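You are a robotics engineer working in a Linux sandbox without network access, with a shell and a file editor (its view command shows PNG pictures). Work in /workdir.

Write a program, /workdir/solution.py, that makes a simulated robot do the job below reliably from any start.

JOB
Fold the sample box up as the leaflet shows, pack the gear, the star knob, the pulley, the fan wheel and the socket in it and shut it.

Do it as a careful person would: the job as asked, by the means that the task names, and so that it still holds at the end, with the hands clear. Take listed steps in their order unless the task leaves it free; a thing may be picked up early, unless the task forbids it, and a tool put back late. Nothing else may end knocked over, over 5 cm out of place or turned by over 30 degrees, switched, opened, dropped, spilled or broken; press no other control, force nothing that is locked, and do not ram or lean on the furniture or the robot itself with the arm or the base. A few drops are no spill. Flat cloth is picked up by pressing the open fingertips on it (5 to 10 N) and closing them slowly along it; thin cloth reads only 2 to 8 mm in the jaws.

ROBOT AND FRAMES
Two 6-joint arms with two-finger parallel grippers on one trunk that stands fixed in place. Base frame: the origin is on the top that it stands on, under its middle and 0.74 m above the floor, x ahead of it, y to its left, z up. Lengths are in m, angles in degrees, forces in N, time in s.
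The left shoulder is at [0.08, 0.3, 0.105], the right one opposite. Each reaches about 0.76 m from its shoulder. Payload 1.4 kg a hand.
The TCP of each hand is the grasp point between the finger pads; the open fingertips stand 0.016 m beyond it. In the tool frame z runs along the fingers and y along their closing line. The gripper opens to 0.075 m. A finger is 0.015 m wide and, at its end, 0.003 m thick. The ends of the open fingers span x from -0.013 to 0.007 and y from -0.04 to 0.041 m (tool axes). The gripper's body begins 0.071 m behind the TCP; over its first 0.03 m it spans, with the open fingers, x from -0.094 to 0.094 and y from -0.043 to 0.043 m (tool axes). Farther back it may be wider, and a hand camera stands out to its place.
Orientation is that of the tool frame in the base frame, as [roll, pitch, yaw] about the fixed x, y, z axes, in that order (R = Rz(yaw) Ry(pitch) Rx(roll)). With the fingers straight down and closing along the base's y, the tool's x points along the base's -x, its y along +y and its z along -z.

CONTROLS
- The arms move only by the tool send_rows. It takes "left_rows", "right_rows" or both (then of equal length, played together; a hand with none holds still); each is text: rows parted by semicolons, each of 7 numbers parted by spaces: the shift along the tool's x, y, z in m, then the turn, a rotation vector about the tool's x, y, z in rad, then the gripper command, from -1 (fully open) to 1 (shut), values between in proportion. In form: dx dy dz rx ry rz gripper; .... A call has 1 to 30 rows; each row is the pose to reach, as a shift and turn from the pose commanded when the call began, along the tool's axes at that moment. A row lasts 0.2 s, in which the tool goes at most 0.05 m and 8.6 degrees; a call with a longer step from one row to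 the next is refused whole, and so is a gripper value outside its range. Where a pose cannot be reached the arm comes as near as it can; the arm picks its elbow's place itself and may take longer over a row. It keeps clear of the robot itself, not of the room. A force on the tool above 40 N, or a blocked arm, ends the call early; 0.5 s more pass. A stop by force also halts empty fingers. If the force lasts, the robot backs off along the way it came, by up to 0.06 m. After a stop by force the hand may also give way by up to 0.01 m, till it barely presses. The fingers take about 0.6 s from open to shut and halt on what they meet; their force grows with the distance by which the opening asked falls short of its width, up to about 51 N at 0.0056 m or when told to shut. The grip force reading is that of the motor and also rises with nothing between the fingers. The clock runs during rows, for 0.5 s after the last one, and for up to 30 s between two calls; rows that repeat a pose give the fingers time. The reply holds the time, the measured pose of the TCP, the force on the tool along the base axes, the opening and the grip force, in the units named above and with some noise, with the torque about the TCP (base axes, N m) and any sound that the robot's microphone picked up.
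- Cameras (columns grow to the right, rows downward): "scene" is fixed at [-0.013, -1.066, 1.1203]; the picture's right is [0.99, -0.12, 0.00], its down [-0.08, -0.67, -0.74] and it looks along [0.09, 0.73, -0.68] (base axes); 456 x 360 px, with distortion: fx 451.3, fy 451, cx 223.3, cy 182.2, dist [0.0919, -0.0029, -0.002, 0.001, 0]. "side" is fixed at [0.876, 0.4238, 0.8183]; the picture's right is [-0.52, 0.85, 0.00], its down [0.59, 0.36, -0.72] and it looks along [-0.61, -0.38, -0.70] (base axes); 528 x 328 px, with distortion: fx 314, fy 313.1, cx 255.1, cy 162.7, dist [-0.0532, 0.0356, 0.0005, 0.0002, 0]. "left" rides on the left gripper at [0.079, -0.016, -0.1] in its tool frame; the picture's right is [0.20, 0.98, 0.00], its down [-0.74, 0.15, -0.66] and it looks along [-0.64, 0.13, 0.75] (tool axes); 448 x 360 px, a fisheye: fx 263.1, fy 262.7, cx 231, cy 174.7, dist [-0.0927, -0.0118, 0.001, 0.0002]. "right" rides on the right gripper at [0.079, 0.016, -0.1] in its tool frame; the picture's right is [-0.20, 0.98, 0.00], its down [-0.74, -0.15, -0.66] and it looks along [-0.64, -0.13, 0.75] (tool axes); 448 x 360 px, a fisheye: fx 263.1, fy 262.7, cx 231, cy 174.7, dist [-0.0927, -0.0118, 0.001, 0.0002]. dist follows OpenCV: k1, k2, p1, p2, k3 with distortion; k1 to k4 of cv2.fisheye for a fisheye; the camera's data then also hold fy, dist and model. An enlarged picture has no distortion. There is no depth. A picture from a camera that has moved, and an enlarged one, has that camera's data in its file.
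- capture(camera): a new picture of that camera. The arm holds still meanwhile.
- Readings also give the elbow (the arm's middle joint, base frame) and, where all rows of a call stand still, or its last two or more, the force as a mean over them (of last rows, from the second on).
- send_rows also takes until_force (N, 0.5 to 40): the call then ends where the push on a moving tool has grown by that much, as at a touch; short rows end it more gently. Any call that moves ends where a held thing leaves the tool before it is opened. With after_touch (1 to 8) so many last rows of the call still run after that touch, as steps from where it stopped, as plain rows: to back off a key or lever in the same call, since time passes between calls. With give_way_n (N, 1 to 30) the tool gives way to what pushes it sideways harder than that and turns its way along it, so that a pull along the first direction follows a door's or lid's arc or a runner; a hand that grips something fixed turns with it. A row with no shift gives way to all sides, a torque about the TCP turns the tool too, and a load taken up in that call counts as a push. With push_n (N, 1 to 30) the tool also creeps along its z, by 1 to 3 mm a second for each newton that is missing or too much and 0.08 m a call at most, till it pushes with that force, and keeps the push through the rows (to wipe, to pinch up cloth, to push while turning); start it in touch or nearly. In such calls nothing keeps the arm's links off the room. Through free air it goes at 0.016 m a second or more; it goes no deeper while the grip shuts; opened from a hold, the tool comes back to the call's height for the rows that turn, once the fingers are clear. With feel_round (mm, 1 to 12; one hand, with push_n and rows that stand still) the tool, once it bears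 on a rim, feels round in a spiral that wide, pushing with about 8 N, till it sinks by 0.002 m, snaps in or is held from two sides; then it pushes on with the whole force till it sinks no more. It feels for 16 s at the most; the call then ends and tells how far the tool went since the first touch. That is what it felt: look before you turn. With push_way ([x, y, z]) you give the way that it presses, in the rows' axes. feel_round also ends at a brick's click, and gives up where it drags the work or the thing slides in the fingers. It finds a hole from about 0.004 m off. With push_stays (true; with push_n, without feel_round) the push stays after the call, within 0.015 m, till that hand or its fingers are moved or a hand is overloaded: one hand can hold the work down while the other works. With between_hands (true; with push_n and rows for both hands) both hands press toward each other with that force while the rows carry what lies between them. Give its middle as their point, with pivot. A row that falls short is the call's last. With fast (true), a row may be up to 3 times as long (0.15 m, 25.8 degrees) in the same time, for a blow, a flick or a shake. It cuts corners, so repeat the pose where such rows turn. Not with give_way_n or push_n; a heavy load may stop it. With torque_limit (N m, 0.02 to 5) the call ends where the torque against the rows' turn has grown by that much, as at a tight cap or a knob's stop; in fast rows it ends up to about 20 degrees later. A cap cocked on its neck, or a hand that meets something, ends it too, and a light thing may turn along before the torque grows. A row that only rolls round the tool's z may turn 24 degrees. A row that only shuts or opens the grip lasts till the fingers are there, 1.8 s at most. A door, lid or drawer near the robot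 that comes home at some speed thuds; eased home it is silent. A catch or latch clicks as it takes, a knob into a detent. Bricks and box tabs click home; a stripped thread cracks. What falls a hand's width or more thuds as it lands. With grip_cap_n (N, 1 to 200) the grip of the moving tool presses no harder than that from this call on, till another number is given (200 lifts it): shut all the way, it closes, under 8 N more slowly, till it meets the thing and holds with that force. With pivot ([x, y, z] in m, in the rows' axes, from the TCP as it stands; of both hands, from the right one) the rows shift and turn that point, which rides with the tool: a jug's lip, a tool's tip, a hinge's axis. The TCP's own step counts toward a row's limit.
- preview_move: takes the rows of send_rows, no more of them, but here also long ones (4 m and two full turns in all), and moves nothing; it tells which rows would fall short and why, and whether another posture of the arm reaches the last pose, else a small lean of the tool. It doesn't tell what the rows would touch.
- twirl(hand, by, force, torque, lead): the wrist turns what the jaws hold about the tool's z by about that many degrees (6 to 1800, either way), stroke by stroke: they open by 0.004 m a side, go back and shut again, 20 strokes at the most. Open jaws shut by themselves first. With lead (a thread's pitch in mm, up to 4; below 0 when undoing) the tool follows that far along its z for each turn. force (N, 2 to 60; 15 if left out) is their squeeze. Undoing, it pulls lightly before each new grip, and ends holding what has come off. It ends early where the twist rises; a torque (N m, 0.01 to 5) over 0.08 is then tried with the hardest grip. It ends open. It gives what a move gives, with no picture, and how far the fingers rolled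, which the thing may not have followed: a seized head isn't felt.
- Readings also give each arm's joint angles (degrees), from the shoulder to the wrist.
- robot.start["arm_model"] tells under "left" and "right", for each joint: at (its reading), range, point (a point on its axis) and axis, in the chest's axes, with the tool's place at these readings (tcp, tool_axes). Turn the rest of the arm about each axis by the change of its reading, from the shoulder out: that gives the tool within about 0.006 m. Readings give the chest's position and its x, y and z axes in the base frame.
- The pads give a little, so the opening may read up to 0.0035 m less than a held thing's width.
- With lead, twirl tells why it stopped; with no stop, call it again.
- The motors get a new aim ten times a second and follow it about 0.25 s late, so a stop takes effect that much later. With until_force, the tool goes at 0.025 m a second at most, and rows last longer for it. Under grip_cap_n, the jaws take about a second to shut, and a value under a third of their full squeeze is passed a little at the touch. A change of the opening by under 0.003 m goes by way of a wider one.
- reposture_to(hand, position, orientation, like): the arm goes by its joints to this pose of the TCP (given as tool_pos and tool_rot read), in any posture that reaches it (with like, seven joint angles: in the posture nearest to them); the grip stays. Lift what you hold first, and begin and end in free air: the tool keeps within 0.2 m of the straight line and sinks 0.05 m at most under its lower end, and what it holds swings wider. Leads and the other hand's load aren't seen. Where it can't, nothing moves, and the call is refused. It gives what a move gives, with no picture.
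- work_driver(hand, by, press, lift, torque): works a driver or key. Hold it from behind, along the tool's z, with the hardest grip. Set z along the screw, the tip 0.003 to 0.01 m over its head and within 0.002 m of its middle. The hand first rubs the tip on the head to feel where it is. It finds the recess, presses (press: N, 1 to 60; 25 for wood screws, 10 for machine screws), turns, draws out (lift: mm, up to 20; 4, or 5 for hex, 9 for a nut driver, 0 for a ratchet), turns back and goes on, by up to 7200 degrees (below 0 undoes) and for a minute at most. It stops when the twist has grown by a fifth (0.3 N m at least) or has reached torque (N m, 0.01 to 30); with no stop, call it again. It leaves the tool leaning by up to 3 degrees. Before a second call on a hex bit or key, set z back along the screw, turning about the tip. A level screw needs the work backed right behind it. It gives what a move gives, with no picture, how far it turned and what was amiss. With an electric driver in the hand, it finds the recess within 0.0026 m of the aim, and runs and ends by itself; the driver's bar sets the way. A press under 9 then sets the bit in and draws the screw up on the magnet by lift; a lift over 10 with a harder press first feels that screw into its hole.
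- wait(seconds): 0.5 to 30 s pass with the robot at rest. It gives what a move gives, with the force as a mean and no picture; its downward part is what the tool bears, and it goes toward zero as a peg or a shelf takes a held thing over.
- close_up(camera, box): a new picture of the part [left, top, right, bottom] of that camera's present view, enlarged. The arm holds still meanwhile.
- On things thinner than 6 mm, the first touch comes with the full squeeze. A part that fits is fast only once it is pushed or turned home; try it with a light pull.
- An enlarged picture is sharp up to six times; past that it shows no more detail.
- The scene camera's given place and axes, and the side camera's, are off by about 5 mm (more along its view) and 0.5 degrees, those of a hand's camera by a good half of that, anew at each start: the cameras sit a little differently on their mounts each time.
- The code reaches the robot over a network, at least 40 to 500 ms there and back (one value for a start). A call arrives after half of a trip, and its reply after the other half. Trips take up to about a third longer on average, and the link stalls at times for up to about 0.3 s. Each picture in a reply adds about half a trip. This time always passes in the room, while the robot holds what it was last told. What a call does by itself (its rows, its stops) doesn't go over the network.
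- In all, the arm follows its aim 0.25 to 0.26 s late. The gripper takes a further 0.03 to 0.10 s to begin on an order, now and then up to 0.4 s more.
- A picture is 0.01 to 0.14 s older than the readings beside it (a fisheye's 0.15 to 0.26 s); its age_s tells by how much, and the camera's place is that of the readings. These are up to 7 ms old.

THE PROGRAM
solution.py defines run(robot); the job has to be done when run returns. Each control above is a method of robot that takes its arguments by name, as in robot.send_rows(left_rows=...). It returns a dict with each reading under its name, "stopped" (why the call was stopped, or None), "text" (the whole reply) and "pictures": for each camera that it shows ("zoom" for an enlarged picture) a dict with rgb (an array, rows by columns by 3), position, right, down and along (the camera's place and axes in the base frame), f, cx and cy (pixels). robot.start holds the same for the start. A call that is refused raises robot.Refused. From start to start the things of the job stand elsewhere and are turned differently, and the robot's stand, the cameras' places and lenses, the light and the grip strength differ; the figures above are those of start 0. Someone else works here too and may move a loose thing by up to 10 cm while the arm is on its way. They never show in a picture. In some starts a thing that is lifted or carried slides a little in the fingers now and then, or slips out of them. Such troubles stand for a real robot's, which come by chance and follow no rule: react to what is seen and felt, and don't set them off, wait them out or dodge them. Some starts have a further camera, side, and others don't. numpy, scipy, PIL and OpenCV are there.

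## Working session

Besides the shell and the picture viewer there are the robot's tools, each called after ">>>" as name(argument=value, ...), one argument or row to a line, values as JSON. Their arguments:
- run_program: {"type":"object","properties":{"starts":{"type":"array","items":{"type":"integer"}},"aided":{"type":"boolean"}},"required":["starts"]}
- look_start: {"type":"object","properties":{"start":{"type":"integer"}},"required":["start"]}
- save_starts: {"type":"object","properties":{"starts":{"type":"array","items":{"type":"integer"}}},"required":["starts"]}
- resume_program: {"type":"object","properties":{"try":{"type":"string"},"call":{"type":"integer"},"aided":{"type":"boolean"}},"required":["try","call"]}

Start 0 reads:
time: 0.0
left_tool_pos: [0.3993, 0.2977, 0.1122]
left_tool_rot: [-179.8, 0.4, -179.9]
left_ft_force: [0.1, -0.1, 0.2]
left_moment: [-0.02, -0.03, -0.01]
left_width: 0.075
left_grasp_force: 0.0
left_joint angles: [0.3, 24.6, 0.0, 77.5, 77.6, 89.8, 0.4]
left_elbow: [0.1913, 0.2992, 0.3474]
right_tool_pos: [0.3973, -0.2983, 0.1314]
right_tool_rot: [179.9, -0.2, 179.9]
right_ft_force: [-1.5, 0.8, -0.2]
right_moment: [0.02, -0.01, 0.0]
right_width: 0.075
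right_grasp_force: 0.1
right_joint angles: [0.2, 24.9, 0.0, 72.7, 82.6, 89.9, 0.3]
right_elbow: [0.1917, -0.2993, 0.3418]
chest position: [0.0001, 0.0001, 0.1052]
chest axes: [[1.0, 0.0, 0.0], [0.0, 1.0, 0.0], [0.0, 0.0, 1.0]]
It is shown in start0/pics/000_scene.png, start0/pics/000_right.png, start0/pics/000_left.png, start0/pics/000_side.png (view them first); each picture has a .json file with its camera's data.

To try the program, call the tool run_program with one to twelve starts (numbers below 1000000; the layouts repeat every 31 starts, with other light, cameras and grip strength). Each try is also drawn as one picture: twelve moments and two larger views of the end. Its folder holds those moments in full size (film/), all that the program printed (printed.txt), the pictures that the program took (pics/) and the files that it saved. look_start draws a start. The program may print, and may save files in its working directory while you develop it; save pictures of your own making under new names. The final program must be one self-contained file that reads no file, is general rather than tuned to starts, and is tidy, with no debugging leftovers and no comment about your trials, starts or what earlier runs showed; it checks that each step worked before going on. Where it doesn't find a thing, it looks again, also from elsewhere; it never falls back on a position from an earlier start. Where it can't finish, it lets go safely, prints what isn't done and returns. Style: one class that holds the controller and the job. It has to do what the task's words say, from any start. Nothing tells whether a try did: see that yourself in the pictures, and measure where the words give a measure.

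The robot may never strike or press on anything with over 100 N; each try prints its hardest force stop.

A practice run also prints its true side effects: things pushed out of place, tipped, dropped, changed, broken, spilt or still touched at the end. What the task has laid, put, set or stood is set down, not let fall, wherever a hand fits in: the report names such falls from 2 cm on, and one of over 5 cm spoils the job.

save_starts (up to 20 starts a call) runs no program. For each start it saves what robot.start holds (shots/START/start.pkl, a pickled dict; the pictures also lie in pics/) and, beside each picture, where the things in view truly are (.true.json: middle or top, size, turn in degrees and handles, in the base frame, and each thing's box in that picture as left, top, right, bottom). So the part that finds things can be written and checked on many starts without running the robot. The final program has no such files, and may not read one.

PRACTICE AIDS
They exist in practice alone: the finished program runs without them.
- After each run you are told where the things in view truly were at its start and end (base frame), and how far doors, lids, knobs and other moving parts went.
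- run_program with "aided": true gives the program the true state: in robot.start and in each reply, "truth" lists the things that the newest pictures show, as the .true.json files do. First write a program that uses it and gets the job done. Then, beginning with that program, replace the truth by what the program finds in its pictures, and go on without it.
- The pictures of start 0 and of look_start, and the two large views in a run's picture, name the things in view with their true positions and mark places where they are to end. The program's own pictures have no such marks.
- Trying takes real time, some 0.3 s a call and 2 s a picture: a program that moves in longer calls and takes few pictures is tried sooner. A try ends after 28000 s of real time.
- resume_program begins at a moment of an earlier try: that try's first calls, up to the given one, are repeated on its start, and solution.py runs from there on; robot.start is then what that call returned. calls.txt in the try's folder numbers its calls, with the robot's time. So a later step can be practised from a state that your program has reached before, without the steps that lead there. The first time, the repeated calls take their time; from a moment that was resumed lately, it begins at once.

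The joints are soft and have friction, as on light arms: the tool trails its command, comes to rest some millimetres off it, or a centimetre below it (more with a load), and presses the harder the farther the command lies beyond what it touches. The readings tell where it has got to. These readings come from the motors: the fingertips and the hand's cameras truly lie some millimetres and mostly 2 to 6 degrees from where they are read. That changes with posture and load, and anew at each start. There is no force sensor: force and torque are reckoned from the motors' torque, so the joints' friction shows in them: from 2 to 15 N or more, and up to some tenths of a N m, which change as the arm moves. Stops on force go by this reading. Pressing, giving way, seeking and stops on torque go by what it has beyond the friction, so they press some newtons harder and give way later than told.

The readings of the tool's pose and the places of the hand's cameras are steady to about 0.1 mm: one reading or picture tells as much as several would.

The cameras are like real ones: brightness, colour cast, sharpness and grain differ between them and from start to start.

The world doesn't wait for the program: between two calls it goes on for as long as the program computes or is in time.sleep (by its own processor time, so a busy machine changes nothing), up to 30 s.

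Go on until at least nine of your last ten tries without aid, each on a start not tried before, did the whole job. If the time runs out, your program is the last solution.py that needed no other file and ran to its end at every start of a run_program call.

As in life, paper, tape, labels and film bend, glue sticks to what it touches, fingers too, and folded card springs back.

```bash
cd /workdir; ls -laR . | head -50; nproc; free -g; python3 -V; cat start0/pics/*.json
```

```text
.:
total 16
drwxr-xr-x  4 agent agent 4096 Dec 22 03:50 .
drwxr-xr-x 22 root  root  4096 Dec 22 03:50 ..
drwxr-xr-x  2 agent agent 4096 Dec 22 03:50 pics
drwxr-xr-x  3 agent agent 4096 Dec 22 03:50 start0

./pics:
total 8
drwxr-xr-x 2 agent agent 4096 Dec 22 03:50 .
drwxr-xr-x 4 agent agent 4096 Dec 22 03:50 ..

./start0:
total 12
drwxr-xr-x 3 agent agent 4096 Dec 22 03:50 .
drwxr-xr-x 4 agent agent 4096 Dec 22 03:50 ..
drwxr-xr-x 2 agent agent 4096 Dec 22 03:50 pics

./start0/pics:
total 892
drwxr-xr-x 2 agent agent   4096 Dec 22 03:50 .
drwxr-xr-x 3 agent agent   4096 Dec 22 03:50 ..
-rw-r--r-- 1 agent agent    275 Jan  1  1970 000_left.json
-rw-r--r-- 1 agent agent 206735 Jan  1  1970 000_left.png
-rw-r--r-- 1 agent agent    275 Jan  1  1970 000_right.json
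-rw-r--r-- 1 agent agent 216862 Jan  1  1970 000_right.png
-rw-r--r-- 1 agent agent    274 Jan  1  1970 000_scene.json
-rw-r--r-- 1 agent agent 237206 Jan  1  1970 000_scene.png
-rw-r--r-- 1 agent agent    274 Jan  1  1970 000_side.json
-rw-r--r-- 1 agent agent 224611 Jan  1  1970 000_side.png
2
               total        used        free      shared  buff/cache   available
Mem:               3           0           3           0           0           3
Swap:              0           0           0
Python 3.13.15
{"position": [0.3195, 0.2806, 0.2117], "right": [-0.2059, 0.9786, -0.0039], "down": [0.7338, 0.1571, 0.6609], "along": [0.6474, 0.1332, -0.7504], "f": 263.1, "cx": 231.0, "cy": 174.7, "fy": 262.7, "dist": [-0.0927, -0.0118, 0.001, 0.0002], "model": "fisheye", "age_s": 0.221}{"position": [0.3194, -0.2822, 0.2317], "right": [0.2038, 0.9791, 0.0005], "down": [0.7406, -0.1544, 0.654], "along": [0.6404, -0.1328, -0.7565], "f": 263.1, "cx": 231.0, "cy": 174.7, "fy": 262.7, "dist": [-0.0927, -0.0118, 0.001, 0.0002], "model": "fisheye", "age_s": 0.201}{"position": [-0.013, -1.066, 1.1203], "right": [0.9925, -0.1226, 0.0], "down": [-0.0829, -0.671, -0.7368], "along": [0.0903, 0.7312, -0.6761], "f": 451.3, "cx": 223.3, "cy": 182.2, "fy": 451.0, "dist": [0.0919, -0.0029, -0.002, 0.001, 0], "model": "radial", "age_s": 0.016}{"position": [0.876, 0.4238, 0.8183], "right": [-0.524, 0.8517, 0.0], "down": [0.5929, 0.3648, -0.7179], "along": [-0.6115, -0.3762, -0.6961], "f": 314.0, "cx": 255.1, "cy": 162.7, "fy": 313.1, "dist": [-0.0532, 0.0356, 0.0005, 0.0002, 0], "model": "radial", "age_s": 0.035}
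```

View /workdir/start0/pics/000_scene.png

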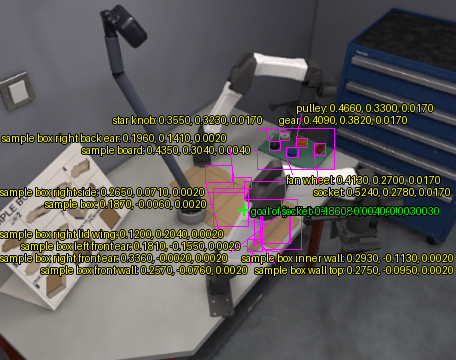

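View /workdir/start0/pics/000_side.png

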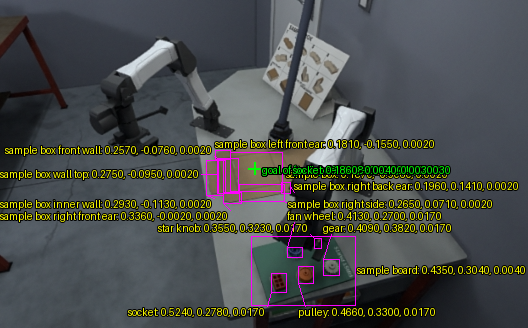

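View /workdir/start0/pics/000_left.png

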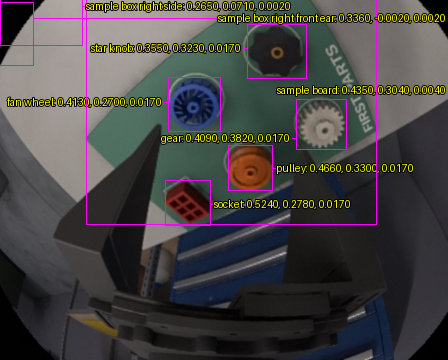

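View /workdir/start0/pics/000_right.png

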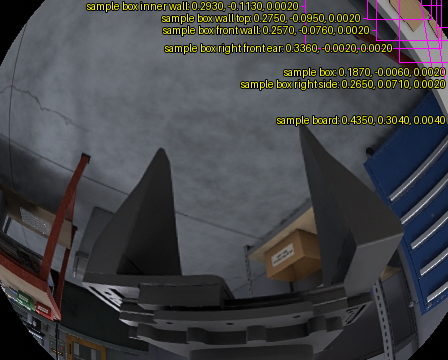

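>>> save_starts(
  starts=[0,1,2,3,4,5,6,7,8,9,10,11,12,13,14,15,16,17,18,19],
)

```text
shots/0: start.pkl, pics/000_scene.true.json, pics/000_right.true.json, pics/000_left.true.json, pics/000_side.true.json
shots/1: start.pkl, pics/000_scene.true.json, pics/000_right.true.json, pics/000_left.true.json, pics/000_side.true.json
shots/2: start.pkl, pics/000_scene.true.json, pics/000_right.true.json, pics/000_left.true.json, pics/000_side.true.json
shots/3: start.pkl, pics/000_scene.true.json, pics/000_right.true.json, pics/000_left.true.json, pics/000_side.true.json
shots/4: start.pkl, pics/000_scene.true.json, pics/000_right.true.json, pics/000_left.true.json, pics/000_side.true.json
shots/5: start.pkl, pics/000_scene.true.json, pics/000_right.true.json, pics/000_left.true.json, pics/000_side.true.json
shots/6: start.pkl, pics/000_scene.true.json, pics/000_right.true.json, pics/000_left.true.json, pics/000_side.true.json
shots/7: start.pkl, pics/000_scene.true.json, pics/000_right.true.json, pics/000_left.true.json, pics/000_side.true.json
shots/8: start.pkl, pics/000_scene.true.json, pics/000_right.true.json, pics/000_left.true.json, pics/000_side.true.json
shots/9: start.pkl, pics/000_scene.true.json, pics/000_right.true.json, pics/000_left.true.json, pics/000_side.true.json
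shots/10: start.pkl, pics/000_scene.true.json, pics/000_right.true.json, pics/000_left.true.json, pics/000_side.true.json
shots/11: start.pkl, pics/000_scene.true.json, pics/000_right.true.json, pics/000_left.true.json, pics/000_side.true.json
shots/12: start.pkl, pics/000_scene.true.json, pics/000_right.true.json, pics/000_left.true.json, pics/000_side.true.json
shots/13: start.pkl, pics/000_scene.true.json, pics/000_right.true.json, pics/000_left.true.json, pics/000_side.true.json
shots/14: start.pkl, pics/000_scene.true.json, pics/000_right.true.json, pics/000_left.true.json, pics/000_side.true.json
shots/15: start.pkl, pics/000_scene.true.json, pics/000_right.true.json, pics/000_left.true.json, pics/000_side.true.json
shots/16: start.pkl, pics/000_scene.true.json, pics/000_right.true.json, pics/000_left.true.json, pics/000_side.true.json
shots/17: start.pkl, pics/000_scene.true.json, pics/000_right.true.json, pics/000_left.true.json, pics/000_side.true.json
shots/18: start.pkl, pics/000_scene.true.json, pics/000_right.true.json, pics/000_left.true.json, pics/000_side.true.json
shots/19: start.pkl, pics/000_scene.true.json, pics/000_right.true.json, pics/000_left.true.json, pics/000_side.true.json
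```

```bash
cd /workdir; ls -la shots/0 shots/0/pics; cat shots/0/pics/000_scene.true.json; echo; python3 -c "
import pickle
s=pickle.load(open('shots/0/start.pkl','rb'))
for k,v in s.items():
    if k!='pictures': print(k,':',v)
for k,v in s['pictures'].items(): print(k,{a:(b if a!='rgb' else b.shape) for a,b in v.items()})
"; pip list 2>/dev/null
```

```text
shots/0:
total 1952
drwxr-xr-x  3 agent agent    4096 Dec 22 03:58 .
drwxr-xr-x 22 agent agent    4096 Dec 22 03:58 ..
drwxr-xr-x  2 agent agent    4096 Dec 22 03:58 pics
-rw-r--r--  1 agent agent 1985130 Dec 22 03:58 start.pkl

shots/0/pics:
total 864
drwxr-xr-x 2 agent agent   4096 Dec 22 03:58 .
drwxr-xr-x 3 agent agent   4096 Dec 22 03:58 ..
-rw-r--r-- 1 agent agent    275 Jan  1  1970 000_left.json
-rw-r--r-- 1 agent agent 200144 Jan  1  1970 000_left.png
-rw-r--r-- 1 agent agent   2995 Jan  1  1970 000_left.true.json
-rw-r--r-- 1 agent agent    275 Jan  1  1970 000_right.json
-rw-r--r-- 1 agent agent 209300 Jan  1  1970 000_right.png
-rw-r--r-- 1 agent agent   2972 Jan  1  1970 000_right.true.json
-rw-r--r-- 1 agent agent    274 Jan  1  1970 000_scene.json
-rw-r--r-- 1 agent agent 217411 Jan  1  1970 000_scene.png
-rw-r--r-- 1 agent agent   3213 Jan  1  1970 000_scene.true.json
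-rw-r--r-- 1 agent agent    274 Jan  1  1970 000_side.json
-rw-r--r-- 1 agent agent 207960 Jan  1  1970 000_side.png
-rw-r--r-- 1 agent agent   3184 Jan  1  1970 000_side.true.json
{"time_s": 0.0, "things": [{"name": "sample box", "centre": [0.187, -0.006, 0.002], "size": [0.173, 0.153, 0.003], "yaw": 45.0, "tilt": 0, "foot_top_z": [0.0, 0.003], "box": [213, 188, 248, 226]}, {"name": "gear", "centre": [0.409, 0.382, 0.017], "size": [0.04, 0.04, 0.018], "yaw": -132.0, "tilt": 0, "foot_top_z": [0.008, 0.026], "box": [279, 132, 289, 140]}, {"name": "sample box inside", "top": [0.186, -0.004, 0.003], "size": [0.146, 0.116], "yaw": 45.0}, {"name": "star knob", "centre": [0.355, 0.323, 0.017], "size": [0.038, 0.038, 0.018], "yaw": -132.0, "tilt": 0, "foot_top_z": [0.008, 0.026], "box": [269, 141, 280, 150]}, {"name": "pulley", "centre": [0.466, 0.33, 0.017], "size": [0.04, 0.04, 0.018], "yaw": -132.0, "tilt": 0, "foot_top_z": [0.008, 0.026], "box": [296, 138, 307, 147]}, {"name": "fan wheel", "centre": [0.413, 0.27, 0.017], "size": [0.04, 0.04, 0.018], "yaw": -132.0, "tilt": 0, "foot_top_z": [0.008, 0.026], "box": [286, 147, 298, 157]}, {"name": "socket", "centre": [0.524, 0.278, 0.017], "size": [0.04, 0.028, 0.018], "yaw": -132.0, "tilt": 0, "foot_top_z": [0.008, 0.026], "box": [314, 143, 325, 155]}, {"name": "sample board", "centre": [0.435, 0.304, 0.004], "size": [0.17, 0.25, 0.008], "yaw": -132.0, "tilt": 0, "foot_top_z": [0.0, 0.008], "box": [257, 128, 334, 169]}, {"name": "sample box inner wall", "centre": [0.293, -0.113, 0.002], "handles": [[0.303, -0.123, 0.002]], "moves": "turns", "axis": [-0.71, -0.7, 0.0], "pivot": [0.278, -0.097, 0.002], "now": 0.0, "shut_open": [90.0, 0.0], "box": [262, 214, 301, 249]}, {"name": "sample box wall top", "centre": [0.275, -0.095, 0.002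], "moves": "turns", "axis": [-0.71, -0.7, 0.0], "pivot": [0.273, -0.092, 0.002], "now": -0.0, "shut_open": [90.0, 0.0], "box": [260, 213, 290, 243]}, {"name": "sample box right back ear", "centre": [0.196, 0.141, 0.002], "handles": [[0.179, 0.152, 0.002]], "moves": "turns", "axis": [0.71, 0.7, 0.0], "pivot": [0.214, 0.124, 0.002], "now": 0.0, "shut_open": [90.0, 0.0], "box": [233, 177, 251, 188]}, {"name": "sample box right side", "centre": [0.265, 0.071, 0.002], "moves": "turns", "axis": [0.7, -0.71, 0.0], "pivot": [0.249, 0.055, 0.002], "now": 0.0, "shut_open": [90.0, 0.0], "box": [244, 181, 285, 199]}, {"name": "sample box left front ear", "centre": [0.181, -0.155, 0.002], "handles": [[0.203, -0.164, 0.002]], "moves": "turns", "axis": [-0.71, -0.7, 0.0], "pivot": [0.161, -0.135, 0.002], "now": -0.0, "shut_open": [90.0, 0.0], "box": [247, 239, 262, 251]}, {"name": "sample box front wall", "centre": [0.257, -0.076, 0.002], "moves": "turns", "axis": [-0.71, -0.7, 0.0], "pivot": [0.241, -0.06, 0.002], "now": -0.0, "shut_open": [90.0, 0.0], "box": [254, 208, 289, 243]}, {"name": "sample box right lid wing", "centre": [0.12, 0.204, 0.002], "handles": [[0.122, 0.219, 0.002]], "moves": "turns", "axis": [0.7, -0.71, 0.0], "pivot": [0.11, 0.19, 0.002], "now": 0.0, "shut_open": [90.0, 0.0], "box": [205, 165, 232, 182]}, {"name": "sample box right front ear", "centre": [0.336, -0.002, 0.002], "handles": [[0.349, -0.02, 0.002]], "moves": "turns", "axis": [-0.71, -0.7, 0.0], "pivot": [0.317, 0.019, 0.002], "now": -0.0, "shut_open": [90.0, 0.0], "box": [281, 199, 297, 213]}]}
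stopped : None
text : time: 0.0
left_tool_pos: [0.3993, 0.2977, 0.1122]
left_tool_rot: [-179.8, 0.4, -179.9]
left_ft_force: [0.1, -0.1, 0.2]
left_moment: [-0.02, -0.03, -0.01]
left_width: 0.075
left_grasp_force: 0.0
left_joint angles: [0.3, 24.6, 0.0, 77.5, 77.6, 89.8, 0.4]
left_elbow: [0.1913, 0.2992, 0.3474]
right_tool_pos: [0.3973, -0.2983, 0.1314]
right_tool_rot: [179.9, -0.2, 179.9]
right_ft_force: [-1.5, 0.8, -0.2]
right_moment: [0.02, -0.01, 0.0]
right_width: 0.075
right_grasp_force: 0.1
right_joint angles: [0.2, 24.9, 0.0, 72.7, 82.6, 89.9, 0.3]
right_elbow: [0.1917, -0.2993, 0.3418]
chest position: [0.0001, 0.0001, 0.1052]
chest axes: [[1.0, 0.0, 0.0], [0.0, 1.0, 0.0], [0.0, 0.0, 1.0]]
time : 0.0
left_tool_pos : [0.3993, 0.2977, 0.1122]
left_tool_rot : [-179.8, 0.4, -179.9]
left_ft_force : [0.1, -0.1, 0.2]
left_moment : [-0.02, -0.03, -0.01]
left_width : 0.075
left_grasp_force : 0.0
left_joint angles : [0.3, 24.6, 0.0, 77.5, 77.6, 89.8, 0.4]
left_elbow : [0.1913, 0.2992, 0.3474]
right_tool_pos : [0.3973, -0.2983, 0.1314]
right_tool_rot : [179.9, -0.2, 179.9]
right_ft_force : [-1.5, 0.8, -0.2]
right_moment : [0.02, -0.01, 0.0]
right_width : 0.075
right_grasp_force : 0.1
right_joint angles : [0.2, 24.9, 0.0, 72.7, 82.6, 89.9, 0.3]
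right_elbow : [0.1917, -0.2993, 0.3418]
chest position : [0.0001, 0.0001, 0.1052]
chest axes : [[1.0, 0.0, 0.0], [0.0, 1.0, 0.0], [0.0, 0.0, 1.0]]
arm_model : {'left': {'at': [0.26, 24.56, 0.0, 77.51, 77.55, 89.84, 0.36], 'range': [[-148.0, 173.0], [-88.0, 118.0], [0.0, 0.0], [2.0, 175.0], [-88.0, 88.0], [2.0, 178.0], [-118.0, 118.0]], 'point': [[0.06, 0.3, -0.0409], [0.08, 0.2999, 0.0], [0.08, 0.2999, 0.0], [0.1897, 0.2994, 0.2401], [0.4419, 0.2983, 0.2476], [0.4818, 0.2981, 0.1738], [0.4426, 0.2982, 0.1383]], 'axis': [[0.0, 0.0, -1.0], [0.0045, 1.0, 0.0], [0.0, 0.0, 0.0], [0.0045, 1.0, 0.0], [0.0045, 1.0, 0.0], [1.0, -0.0045, 0.0065], [-0.0065, 0.0028, 1.0]], 'slides': [False, False, False, False, False, False, False], 'tcp': [0.3994, 0.2977, 0.007], 'tool_axes': [[-1.0, -0.0019, -0.0064], [-0.0018, 1.0, -0.0029], [0.0065, -0.0028, -1.0]]}, 'right': {'at': [0.2, 24.93, 0.0, 72.67, 82.59, 89.93, 0.33], 'range': [[-148.0, 173.0], [-88.0, 118.0], [0.0, 0.0], [2.0, 175.0], [-88.0, 88.0], [2.0, 178.0], [-118.0, 118.0]], 'point': [[0.06, -0.3, -0.0409], [0.08, -0.2999, 0.0], [0.08, -0.2999, 0.0], [0.1913, -0.2995, 0.2394], [0.442, -0.2986, 0.2665], [0.4813, -0.2985, 0.1924], [0.4417, -0.2986, 0.1572]], 'axis': [[0.0, 0.0, 1.0], [-0.0036, 1.0, 0.0], [0.0, 0.0, 0.0], [-0.0036, 1.0, 0.0], [-0.0036, 1.0, 0.0], [-1.0, -0.0036, 0.0031], [-0.0031, 0.0013, -1.0]], 'slides': [False, False, False, False, False, False, False], 'tcp': [0.3973, -0.2983, 0.0264], 'tool_axes': [[-1.0, 0.0021, 0.0031], [0.0021, 1.0, 0.0013], [-0.0031, 0.0013, -1.0]]}}
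scene {'position': array([-0.013 , -1.066 ,  1.1203]), 'right': array([ 0.9925, -0.1226,  0.    ]), 'down': array([-0.0829, -0.671 , -0.7368]), 'along': array([ 0.0903,  0.7312, -0.6761]), 'f': 451.3, 'cx': 223.3, 'cy': 182.2, 'fy': 451.0, 'dist': array([ 0.0919, -0.0029, -0.002 ,  0.001 ,  0.    ]), 'model': 'radial', 'age_s': 0.016, 'rgb': (360, 456, 3)}
right {'position': array([ 0.3194, -0.2822,  0.2317]), 'right': array([2.038e-01, 9.791e-01, 5.000e-04]), 'down': array([ 0.7406, -0.1544,  0.654 ]), 'along': array([ 0.6404, -0.1328, -0.7565]), 'f': 263.1, 'cx': 231.0, 'cy': 174.7, 'fy': 262.7, 'dist': array([-0.0927, -0.0118,  0.001 ,  0.0002]), 'model': 'fisheye', 'age_s': 0.201, 'rgb': (360, 448, 3)}
left {'position': array([0.3195, 0.2806, 0.2117]), 'right': array([-0.2059,  0.9786, -0.0039]), 'down': array([0.7338, 0.1571, 0.6609]), 'along': array([ 0.6474,  0.1332, -0.7504]), 'f': 263.1, 'cx': 231.0, 'cy': 174.7, 'fy': 262.7, 'dist': array([-0.0927, -0.0118,  0.001 ,  0.0002]), 'model': 'fisheye', 'age_s': 0.221, 'rgb': (360, 448, 3)}
side {'position': array([0.876 , 0.4238, 0.8183]), 'right': array([-0.524 ,  0.8517,  0.    ]), 'down': array([ 0.5929,  0.3648, -0.7179]), 'along': array([-0.6115, -0.3762, -0.6961]), 'f': 314.0, 'cx': 255.1, 'cy': 162.7, 'fy': 313.1, 'dist': array([-0.0532,  0.0356,  0.0005,  0.0002,  0.    ]), 'model': 'radial', 'age_s': 0.035, 'rgb': (328, 528, 3)}
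```

>>> save_starts(
  starts=[20,21,22,23,24,25,26,27,28,29,30],
)

```text
shots/20: start.pkl, pics/000_scene.true.json, pics/000_right.true.json, pics/000_left.true.json, pics/000_side.true.json
shots/21: start.pkl, pics/000_scene.true.json, pics/000_right.true.json, pics/000_left.true.json, pics/000_side.true.json
shots/22: start.pkl, pics/000_scene.true.json, pics/000_right.true.json, pics/000_left.true.json, pics/000_side.true.json
shots/23: start.pkl, pics/000_scene.true.json, pics/000_right.true.json, pics/000_left.true.json, pics/000_side.true.json
shots/24: start.pkl, pics/000_scene.true.json, pics/000_right.true.json, pics/000_left.true.json, pics/000_side.true.json
shots/25: start.pkl, pics/000_scene.true.json, pics/000_right.true.json, pics/000_left.true.json, pics/000_side.true.json
shots/26: start.pkl, pics/000_scene.true.json, pics/000_right.true.json, pics/000_left.true.json, pics/000_side.true.json
shots/27: start.pkl, pics/000_scene.true.json, pics/000_right.true.json, pics/000_left.true.json, pics/000_side.true.json
shots/28: start.pkl, pics/000_scene.true.json, pics/000_right.true.json, pics/000_left.true.json, pics/000_side.true.json
shots/29: start.pkl, pics/000_scene.true.json, pics/000_right.true.json, pics/000_left.true.json, pics/000_side.true.json
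shots/30: start.pkl, pics/000_scene.true.json, pics/000_right.true.json, pics/000_left.true.json, pics/000_side.true.json
```

```bash
cd /workdir; mkdir -p v; cat > mont.py <<'E'
import cv2,numpy as np,sys
def mont(files,out,cols=3,scale=1.0,labels=None):
    ims=[]
    for i,f in enumerate(files):
        im=cv2.imread(f) if isinstance(f,str) else f
        if im is None: im=np.zeros((100,100,3),np.uint8)
        im=cv2.resize(im,None,fx=scale,fy=scale,interpolation=cv2.INTER_CUBIC if scale>1 else cv2.INTER_AREA)
        if labels: cv2.putText(im,str(labels[i]),(4,16),0,0.55,(0,255,255),1,cv2.LINE_AA)
        ims.append(im)
    h=max(i.shape[0] for i in ims);w=max(i.shape[1] for i in ims)
    rows=(len(ims)+cols-1)//cols
    o=np.zeros((rows*h,cols*w,3),np.uint8)
    for k,i in enumerate(ims): o[k//cols*h:k//cols*h+i.shape[0],k%cols*w:k%cols*w+i.shape[1]]=i
    cv2.imwrite(out,o)
if __name__=='__main__':
    import os
    mont(sys.argv[4:],sys.argv[1],int(sys.argv[2]),float(sys.argv[3]),[os.path.basename(f) for f in sys.argv[4:]])
E
python3 -c "
from mont import *
mont(['shots/0/pics/000_scene.png','shots/0/pics/000_side.png'],'v/a.png',2,2)
mont([f'shots/{i}/pics/000_scene.png' for i in range(1,13)],'v/b.png',4,1,list(range(1,13)))
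"
python3 - <<'E'
import json,pickle
for i in range(31):
    T={}
    s=pickle.load(open(f'shots/{i}/start.pkl','rb'))
    for c in s['pictures']:
        for t in json.load(open(f'shots/{i}/pics/000_{c}.true.json'))['things']: T[t['name']]=t
    b=T['sample box'];bo=T.get('sample board')
    print(i,b['centre'],b['size'],b['yaw'],'| board',bo['centre'],bo['yaw'],list(s['pictures']),s['pictures']['scene']['position'],s['pictures']['scene']['rgb'].shape, len(T))
E
```

```text
0 [0.187, -0.006, 0.002] [0.173, 0.153, 0.003] 45.0 | board [0.435, 0.304, 0.004] -132.0 ['scene', 'right', 'left', 'side'] [-0.013  -1.066   1.1203] (360, 456, 3) 16
1 [0.224, 0.011, 0.002] [0.173, 0.153, 0.003] 70.0 | board [0.424, 0.288, 0.004] -142.0 ['scene', 'right', 'left', 'side'] [0.9014 0.3556 0.7978] (360, 456, 3) 16
2 [0.229, 0.063, 0.002] [0.173, 0.153, 0.003] 39.0 | board [0.49, 0.237, 0.004] 45.0 ['scene', 'right', 'left', 'side'] [1.3284 0.441  1.3855] (360, 456, 3) 16
3 [0.214, 0.042, 0.002] [0.173, 0.153, 0.003] 62.0 | board [0.558, 0.271, 0.004] 138.0 ['scene', 'right', 'left', 'side'] [0.7796 0.4185 0.9855] (360, 456, 3) 16
4 [0.271, 0.073, 0.002] [0.173, 0.153, 0.003] 38.0 | board [0.516, 0.303, 0.004] -43.0 ['scene', 'right', 'left', 'side'] [ 0.5104 -0.5563  0.9683] (360, 456, 3) 16
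5 [0.263, 0.068, 0.002] [0.173, 0.153, 0.003] 36.0 | board [0.462, 0.31, 0.004] 24.0 ['scene', 'right', 'left', 'side'] [1.0447 0.4578 1.123 ] (360, 456, 3) 16
6 [0.257, 0.06, 0.002] [0.173, 0.153, 0.003] 75.0 | board [0.528, 0.267, 0.004] -143.0 ['scene', 'right', 'left', 'side'] [1.0441 0.3867 0.7328] (360, 456, 3) 16
7 [0.188, 0.028, 0.002] [0.173, 0.153, 0.003] 40.0 | board [0.468, 0.209, 0.004] -140.0 ['scene', 'right', 'left', 'side'] [0.8342 0.2939 0.9402] (360, 456, 3) 16
8 [0.253, 0.089, 0.002] [0.173, 0.153, 0.003] 38.0 | board [0.456, 0.341, 0.004] -145.0 ['scene', 'right', 'left', 'side'] [1.2751 0.3772 0.9737] (360, 456, 3) 16
9 [0.22, 0.027, 0.002] [0.173, 0.153, 0.003] 44.0 | board [0.419, 0.296, 0.004] 48.0 ['scene', 'right', 'left', 'side'] [1.1029 0.4121 1.0873] (360, 456, 3) 16
10 [0.25, 0.068, 0.002] [0.173, 0.153, 0.003] 23.0 | board [0.398, 0.393, 0.004] -129.0 ['scene', 'right', 'left', 'side'] [1.1842 0.4797 1.5785] (360, 456, 3) 16
11 [0.218, 0.056, 0.002] [0.173, 0.153, 0.003] 37.0 | board [0.452, 0.375, 0.004] 19.0 ['scene', 'right', 'left', 'side'] [1.3221 0.4453 0.8421] (360, 456, 3) 16
12 [0.217, 0.013, 0.002] [0.173, 0.153, 0.003] 49.0 | board [0.368, 0.326, 0.004] -136.0 ['scene', 'right', 'left', 'side'] [1.0054 0.4781 1.1503] (360, 456, 3) 16
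13 [0.231, 0.062, 0.002] [0.173, 0.153, 0.003] 43.0 | board [0.524, 0.302, 0.004] -117.0 ['scene', 'right', 'left', 'side'] [ 0.0526 -1.4476  1.2018] (360, 456, 3) 16
14 [0.248, 0.082, 0.002] [0.173, 0.153, 0.003] 43.0 | board [0.409, 0.374, 0.004] 44.0 ['scene', 'right', 'left', 'side'] [0.9324 0.3949 0.7107] (360, 456, 3) 16
15 [0.225, 0.061, 0.002] [0.173, 0.153, 0.003] 37.0 | board [0.515, 0.281, 0.004] 61.0 ['scene', 'right', 'left', 'side'] [1.0326 0.2826 0.6842] (360, 456, 3) 16
16 [0.225, 0.017, 0.002] [0.173, 0.153, 0.003] 64.0 | board [0.481, 0.205, 0.004] 137.0 ['scene', 'right', 'left', 'side'] [0.8207 0.439  0.7898] (360, 456, 3) 16
17 [0.254, 0.078, 0.002] [0.173, 0.153, 0.003] 36.0 | board [0.459, 0.297, 0.004] 60.0 ['scene', 'right', 'left', 'side'] [0.8191 0.1832 0.931 ] (360, 456, 3) 16
18 [0.227, 0.026, 0.002] [0.173, 0.153, 0.003] 13.0 | board [0.483, 0.347, 0.004] -109.0 ['scene', 'right', 'left', 'side'] [1.2741 0.3938 1.0517] (360, 456, 3) 16
19 [0.284, 0.092, 0.002] [0.173, 0.153, 0.003] 53.0 | board [0.405, 0.388, 0.004] -141.0 ['scene', 'right', 'left', 'side'] [0.7598 0.4429 0.9381] (360, 456, 3) 16
20 [0.233, 0.062, 0.002] [0.173, 0.153, 0.003] 57.0 | board [0.52, 0.309, 0.004] -147.0 ['scene', 'right', 'left', 'side'] [1.0127 0.3918 0.7824] (360, 456, 3) 16
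21 [0.252, 0.058, 0.002] [0.173, 0.153, 0.003] 45.0 | board [0.486, 0.263, 0.004] 45.0 ['scene', 'right', 'left', 'side'] [1.4042 0.5874 1.2667] (360, 456, 3) 16Traceback (most recent call last):
  File "<stdin>", line 8, in <module>
TypeError: 'NoneType' object is not subscriptable
```

View /workdir/v/a.png

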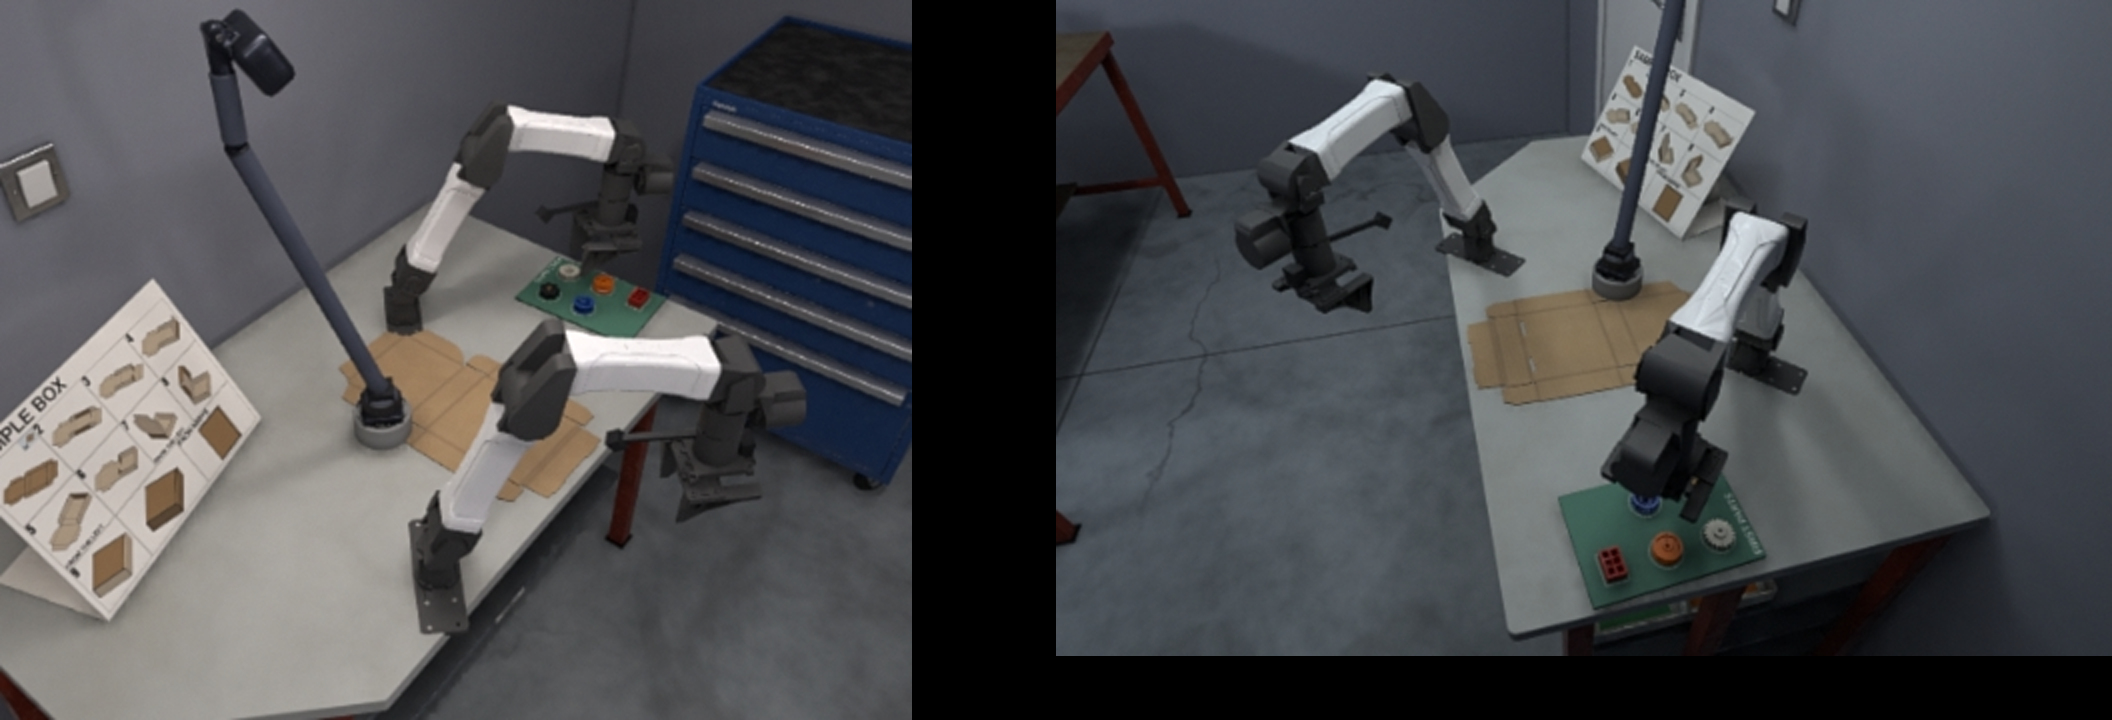

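View /workdir/v/b.png

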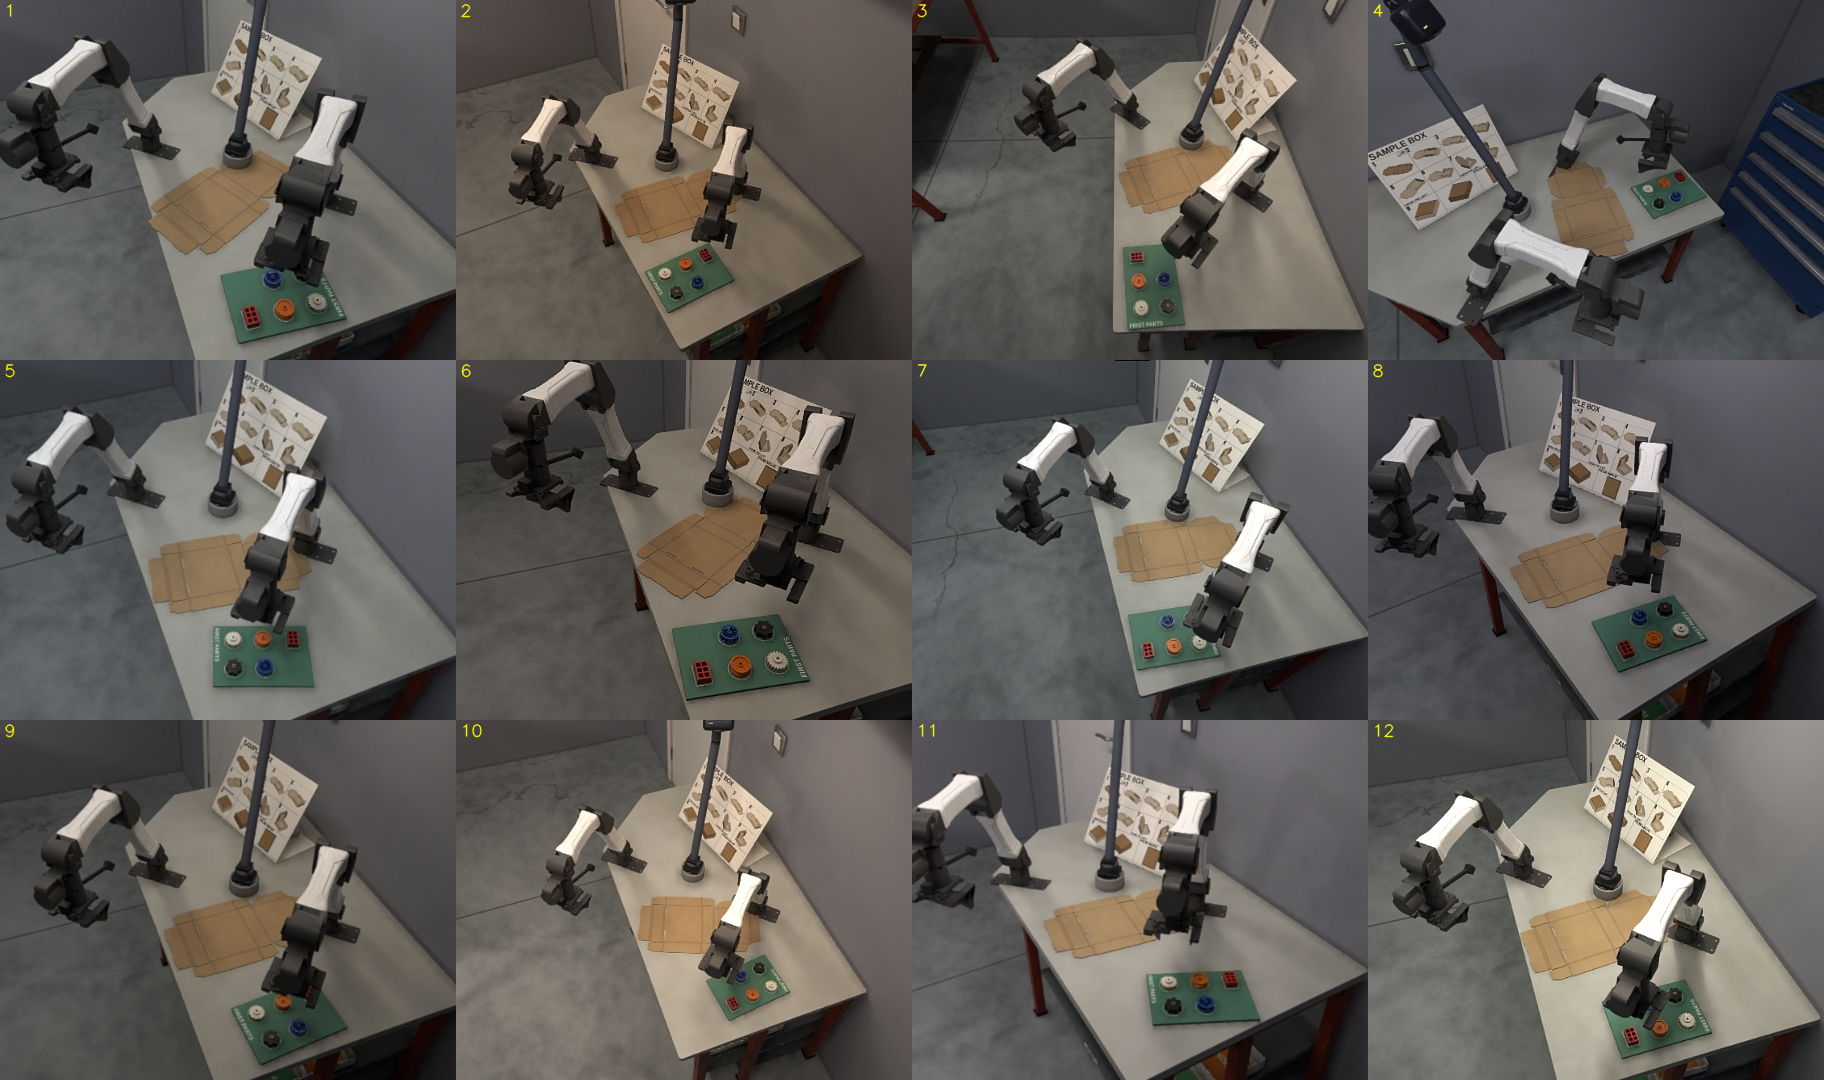

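```bash
cd /workdir; cat > solution.py <<'E'
import json
def run(robot):
    print(json.dumps(robot.start.get('truth'),indent=0)[:100])
    for t in robot.start.get('truth',[]): print(t)
    r=robot.close_up(camera='scene',box=[0,100,160,240])
    print(r['text'])
    print({k:v for k,v in r['pictures']['zoom'].items() if k!='rgb'}, r['pictures']['zoom']['rgb'].shape)
    for b in ([0,115,80,178],[60,105,140,168],[0,160,80,223],[60,145,140,208],[165,150,280,270]):
        r=robot.close_up(camera='scene',box=b)
    print([m for m in dir(robot)])
E
```

```text
(no output)
```

>>> run_program(
  starts=[4],
  aided=true,
)

```text
start 4: the program ran to its end; ended at 3 s after 6 calls; force stops 0; side effects: none; picture: runs/003_start4/film.png
truly, at the start (base frame, m): sample box middle [0.271, 0.073, 0.002], turned 38.0 degrees; gear middle [0.438, 0.278, 0.017], turned -43.0 degrees; sample box inside top [0.27, 0.074, 0.003], turned 38.0 degrees; star knob middle [0.496, 0.223, 0.017], turned -43.0 degrees; pulley middle [0.491, 0.335, 0.017], turned -43.0 degrees; fan wheel middle [0.55, 0.28, 0.017], turned -43.0 degrees; socket middle [0.545, 0.392, 0.017], turned -43.0 degrees; sample board middle [0.516, 0.303, 0.004], turned -43.0 degrees; sample box right back ear middle [0.295, 0.218, 0.002], turned to 0.0 degrees (shut 90.0, open 0.0); sample box right side middle [0.357, 0.14, 0.002], turned to 0.0 degrees (shut 90.0, open 0.0); sample box right lid wing middle [0.227, 0.288, 0.002], turned to 0.0 degrees (shut 90.0, open 0.0); sample box back wall middle [0.209, 0.151, 0.002], turned to -0.0 degrees (shut 90.0, open 0.0); sample box right front ear middle [0.419, 0.06, 0.002], turned to -0.0 degrees (shut 90.0, open 0.0); sample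 box inner wall middle [0.364, -0.045, 0.002], turned to 0.0 degrees (shut 90.0, open 0.0); sample box lid middle [0.151, 0.225, 0.002], turned to 0.0 degrees (shut 90.0, open 0.0); sample box left front ear middle [0.248, -0.075, 0.002], turned to -0.0 degrees (shut 90.0, open 0.0)
truly, at the end (base frame, m): sample box middle [0.271, 0.073, 0.002], turned 38.0 degrees; gear middle [0.438, 0.278, 0.017], turned -43.0 degrees; sample box inside top [0.27, 0.074, 0.003], turned 38.0 degrees; star knob middle [0.496, 0.223, 0.017], turned -43.0 degrees; pulley middle [0.491, 0.335, 0.017], turned -43.0 degrees; fan wheel middle [0.55, 0.28, 0.017], turned -43.0 degrees; socket middle [0.545, 0.392, 0.017], turned -43.0 degrees; sample board middle [0.516, 0.303, 0.004], turned -43.0 degrees; sample box right back ear middle [0.295, 0.218, 0.002], turned to 0.0 degrees (shut 90.0, open 0.0); sample box right side middle [0.357, 0.14, 0.002], turned to 0.0 degrees (shut 90.0, open 0.0); sample box right lid wing middle [0.227, 0.288, 0.002], turned to 0.0 degrees (shut 90.0, open 0.0); sample box back wall middle [0.209, 0.151, 0.002], turned to -0.0 degrees (shut 90.0, open 0.0); sample box right front ear middle [0.419, 0.06, 0.002], turned to -0.0 degrees (shut 90.0, open 0.0); sample box inner wall middle [0.364, -0.045, 0.002], turned to 0.0 degrees (shut 90.0, open 0.0); sample box lid middle [0.151, 0.225, 0.002], turned to 0.0 degrees (shut 90.0, open 0.0); sample box left front ear middle [0.248, -0.075, 0.002], turned to -0.0 degrees (shut 90.0, open 0.0)
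truly, parts that move: sample box right back ear turns from 90 (shut) to 0 (open) degrees: 0 at the start, 0 to 0 on the way, 0 at the end; sample box right side turns from 90 (shut) to 0 (open) degrees: 0 at the start, 0 to 0 on the way, 0 at the end; sample box right lid wing turns from 90 (shut) to 0 (open) degrees: 0 at the start, 0 to 0 on the way, 0 at the end; sample box back wall turns from 90 (shut) to 0 (open) degrees: -0 at the start, -0 to -0 on the way, -0 at the end; sample box right front ear turns from 90 (shut) to 0 (open) degrees: -0 at the start, -0 to -0 on the way, -0 at the end; sample box inner wall turns from 90 (shut) to 0 (open) degrees: 0 at the start, 0 to 0 on the way, 0 at the end; sample box lid turns from 90 (shut) to 0 (open) degrees: 0 at the start, 0 to 0 on the way, 0 at the end; sample box left front ear turns from 90 (shut) to 0 (open) degrees: -0 at the start, -0 to -0 on the way, -0 at the end
.303, 0.004], 'size': [0.17, 0.25, 0.008], 'yaw': -43.0, 'tilt': 0, 'foot_top_z': [0.0, 0.008]}
{'name': 'sample box right back ear', 'centre': [0.295, 0.218, 0.002], 'handles': [[0.28, 0.23, 0.002]], 'moves': 'turns', 'axis': [0.79, 0.62, 0.0], 'pivot': [0.312, 0.198, 0.002], 'now': 0.0, 'shut_open': [90.0, 0.0]}
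{'name': 'sample box right side', 'centre': [0.357, 0.14, 0.002], 'moves': 'turns', 'axis': [0.62, -0.79, 0.0], 'pivot': [0.339, 0.126, 0.002], 'now': 0.0, 'shut_open': [90.0, 0.0]}
{'name': 'sample box right lid wing', 'centre': [0.227, 0.288, 0.002], 'handles': [[0.23, 0.304, 0.002]], 'moves': 'turns', 'axis': [0.62, -0.79, 0.0], 'pivot': [0.215, 0.275, 0.002], 'now': 0.0, 'shut_open': [90.0, 0.0]}
{'name': 'sample box back wall', 'centre': [0.209, 0.151, 0.002], 'moves': 'turns', 'axis': [0.79, 0.62, 0.0], 'pivot': [0.223, 0.133, 0.002], 'now': -0.0, 'shut_open': [90.0, 0.0]}
{'name': 'sample box right front ear', 'centre': [0.419, 0.06, 0.002], 'handles': [[0.43, 0.04, 0.002]], 'moves': 'turns', 'axis': [-0.79, -0.62, 0.0], 'pivot': [0.402, 0.083, 0.002], 'now': -0.0, 'shut_open': [90.0, 0.0]}
{'name': 'sample box inner wall', 'centre': [0.364, -0.045, 0.002], 'handles': [[0.373, -0.056, 0.002]], 'moves': 'turns', 'axis': [-0.79, -0.62, 0.0], 'pivot': [0.35, -0.028, 0.002], 'now': 0.0, 'shut_open': [90.0, 0.0]}
{'name': 'sample box lid', 'centre': [0.151, 0.225, 0.002], 'moves': 'turns', 'axis': [0.79, 0.62, 0.0], 'pivot': [0.196, 0.168, 0.002], 'now': 0.0, 'shut_open': [90.0, 0.0]}
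{'name': 'sample box left front ear', 'centre': [0.248, -0.075, 0.002], 'handles': [[0.269, -0.086, 0.002]], 'moves': 'turns', 'axis': [-0.79, -0.62, 0.0], 'pivot': [0.23, -0.053, 0.002], 'now': -0.0, 'shut_open': [90.0, 0.0]}
2.59 times; it has an f, cx and cy of its own
{'position': array([ 0.5104, -0.5563,  0.9683]), 'right': array([0.9316, 0.3634, 0.    ]), 'down': array([ 0.2738, -0.7019, -0.6575]), 'along': array([-0.2389,  0.6126, -0.7534]), 'f': 796.8, 'cx': 579.9, 'cy': 210.5, 'age_s': 0.121} (360, 456, 3)
['Refused', '__class__', '__delattr__', '__dict__', '__dir__', '__doc__', '__eq__', '__firstlineno__', '__format__', '__ge__', '__getattr__', '__getattribute__', '__getstate__', '__gt__', '__hash__', '__init__', '__init_subclass__', '__le__', '__lt__', '__module__', '__ne__', '__new__', '__reduce__', '__reduce_ex__', '__repr__', '__setattr__', '__sizeof__', '__static_attributes__', '__str__', '__subclasshook__', '__weakref__', '_answer', '_n', 'start']
```

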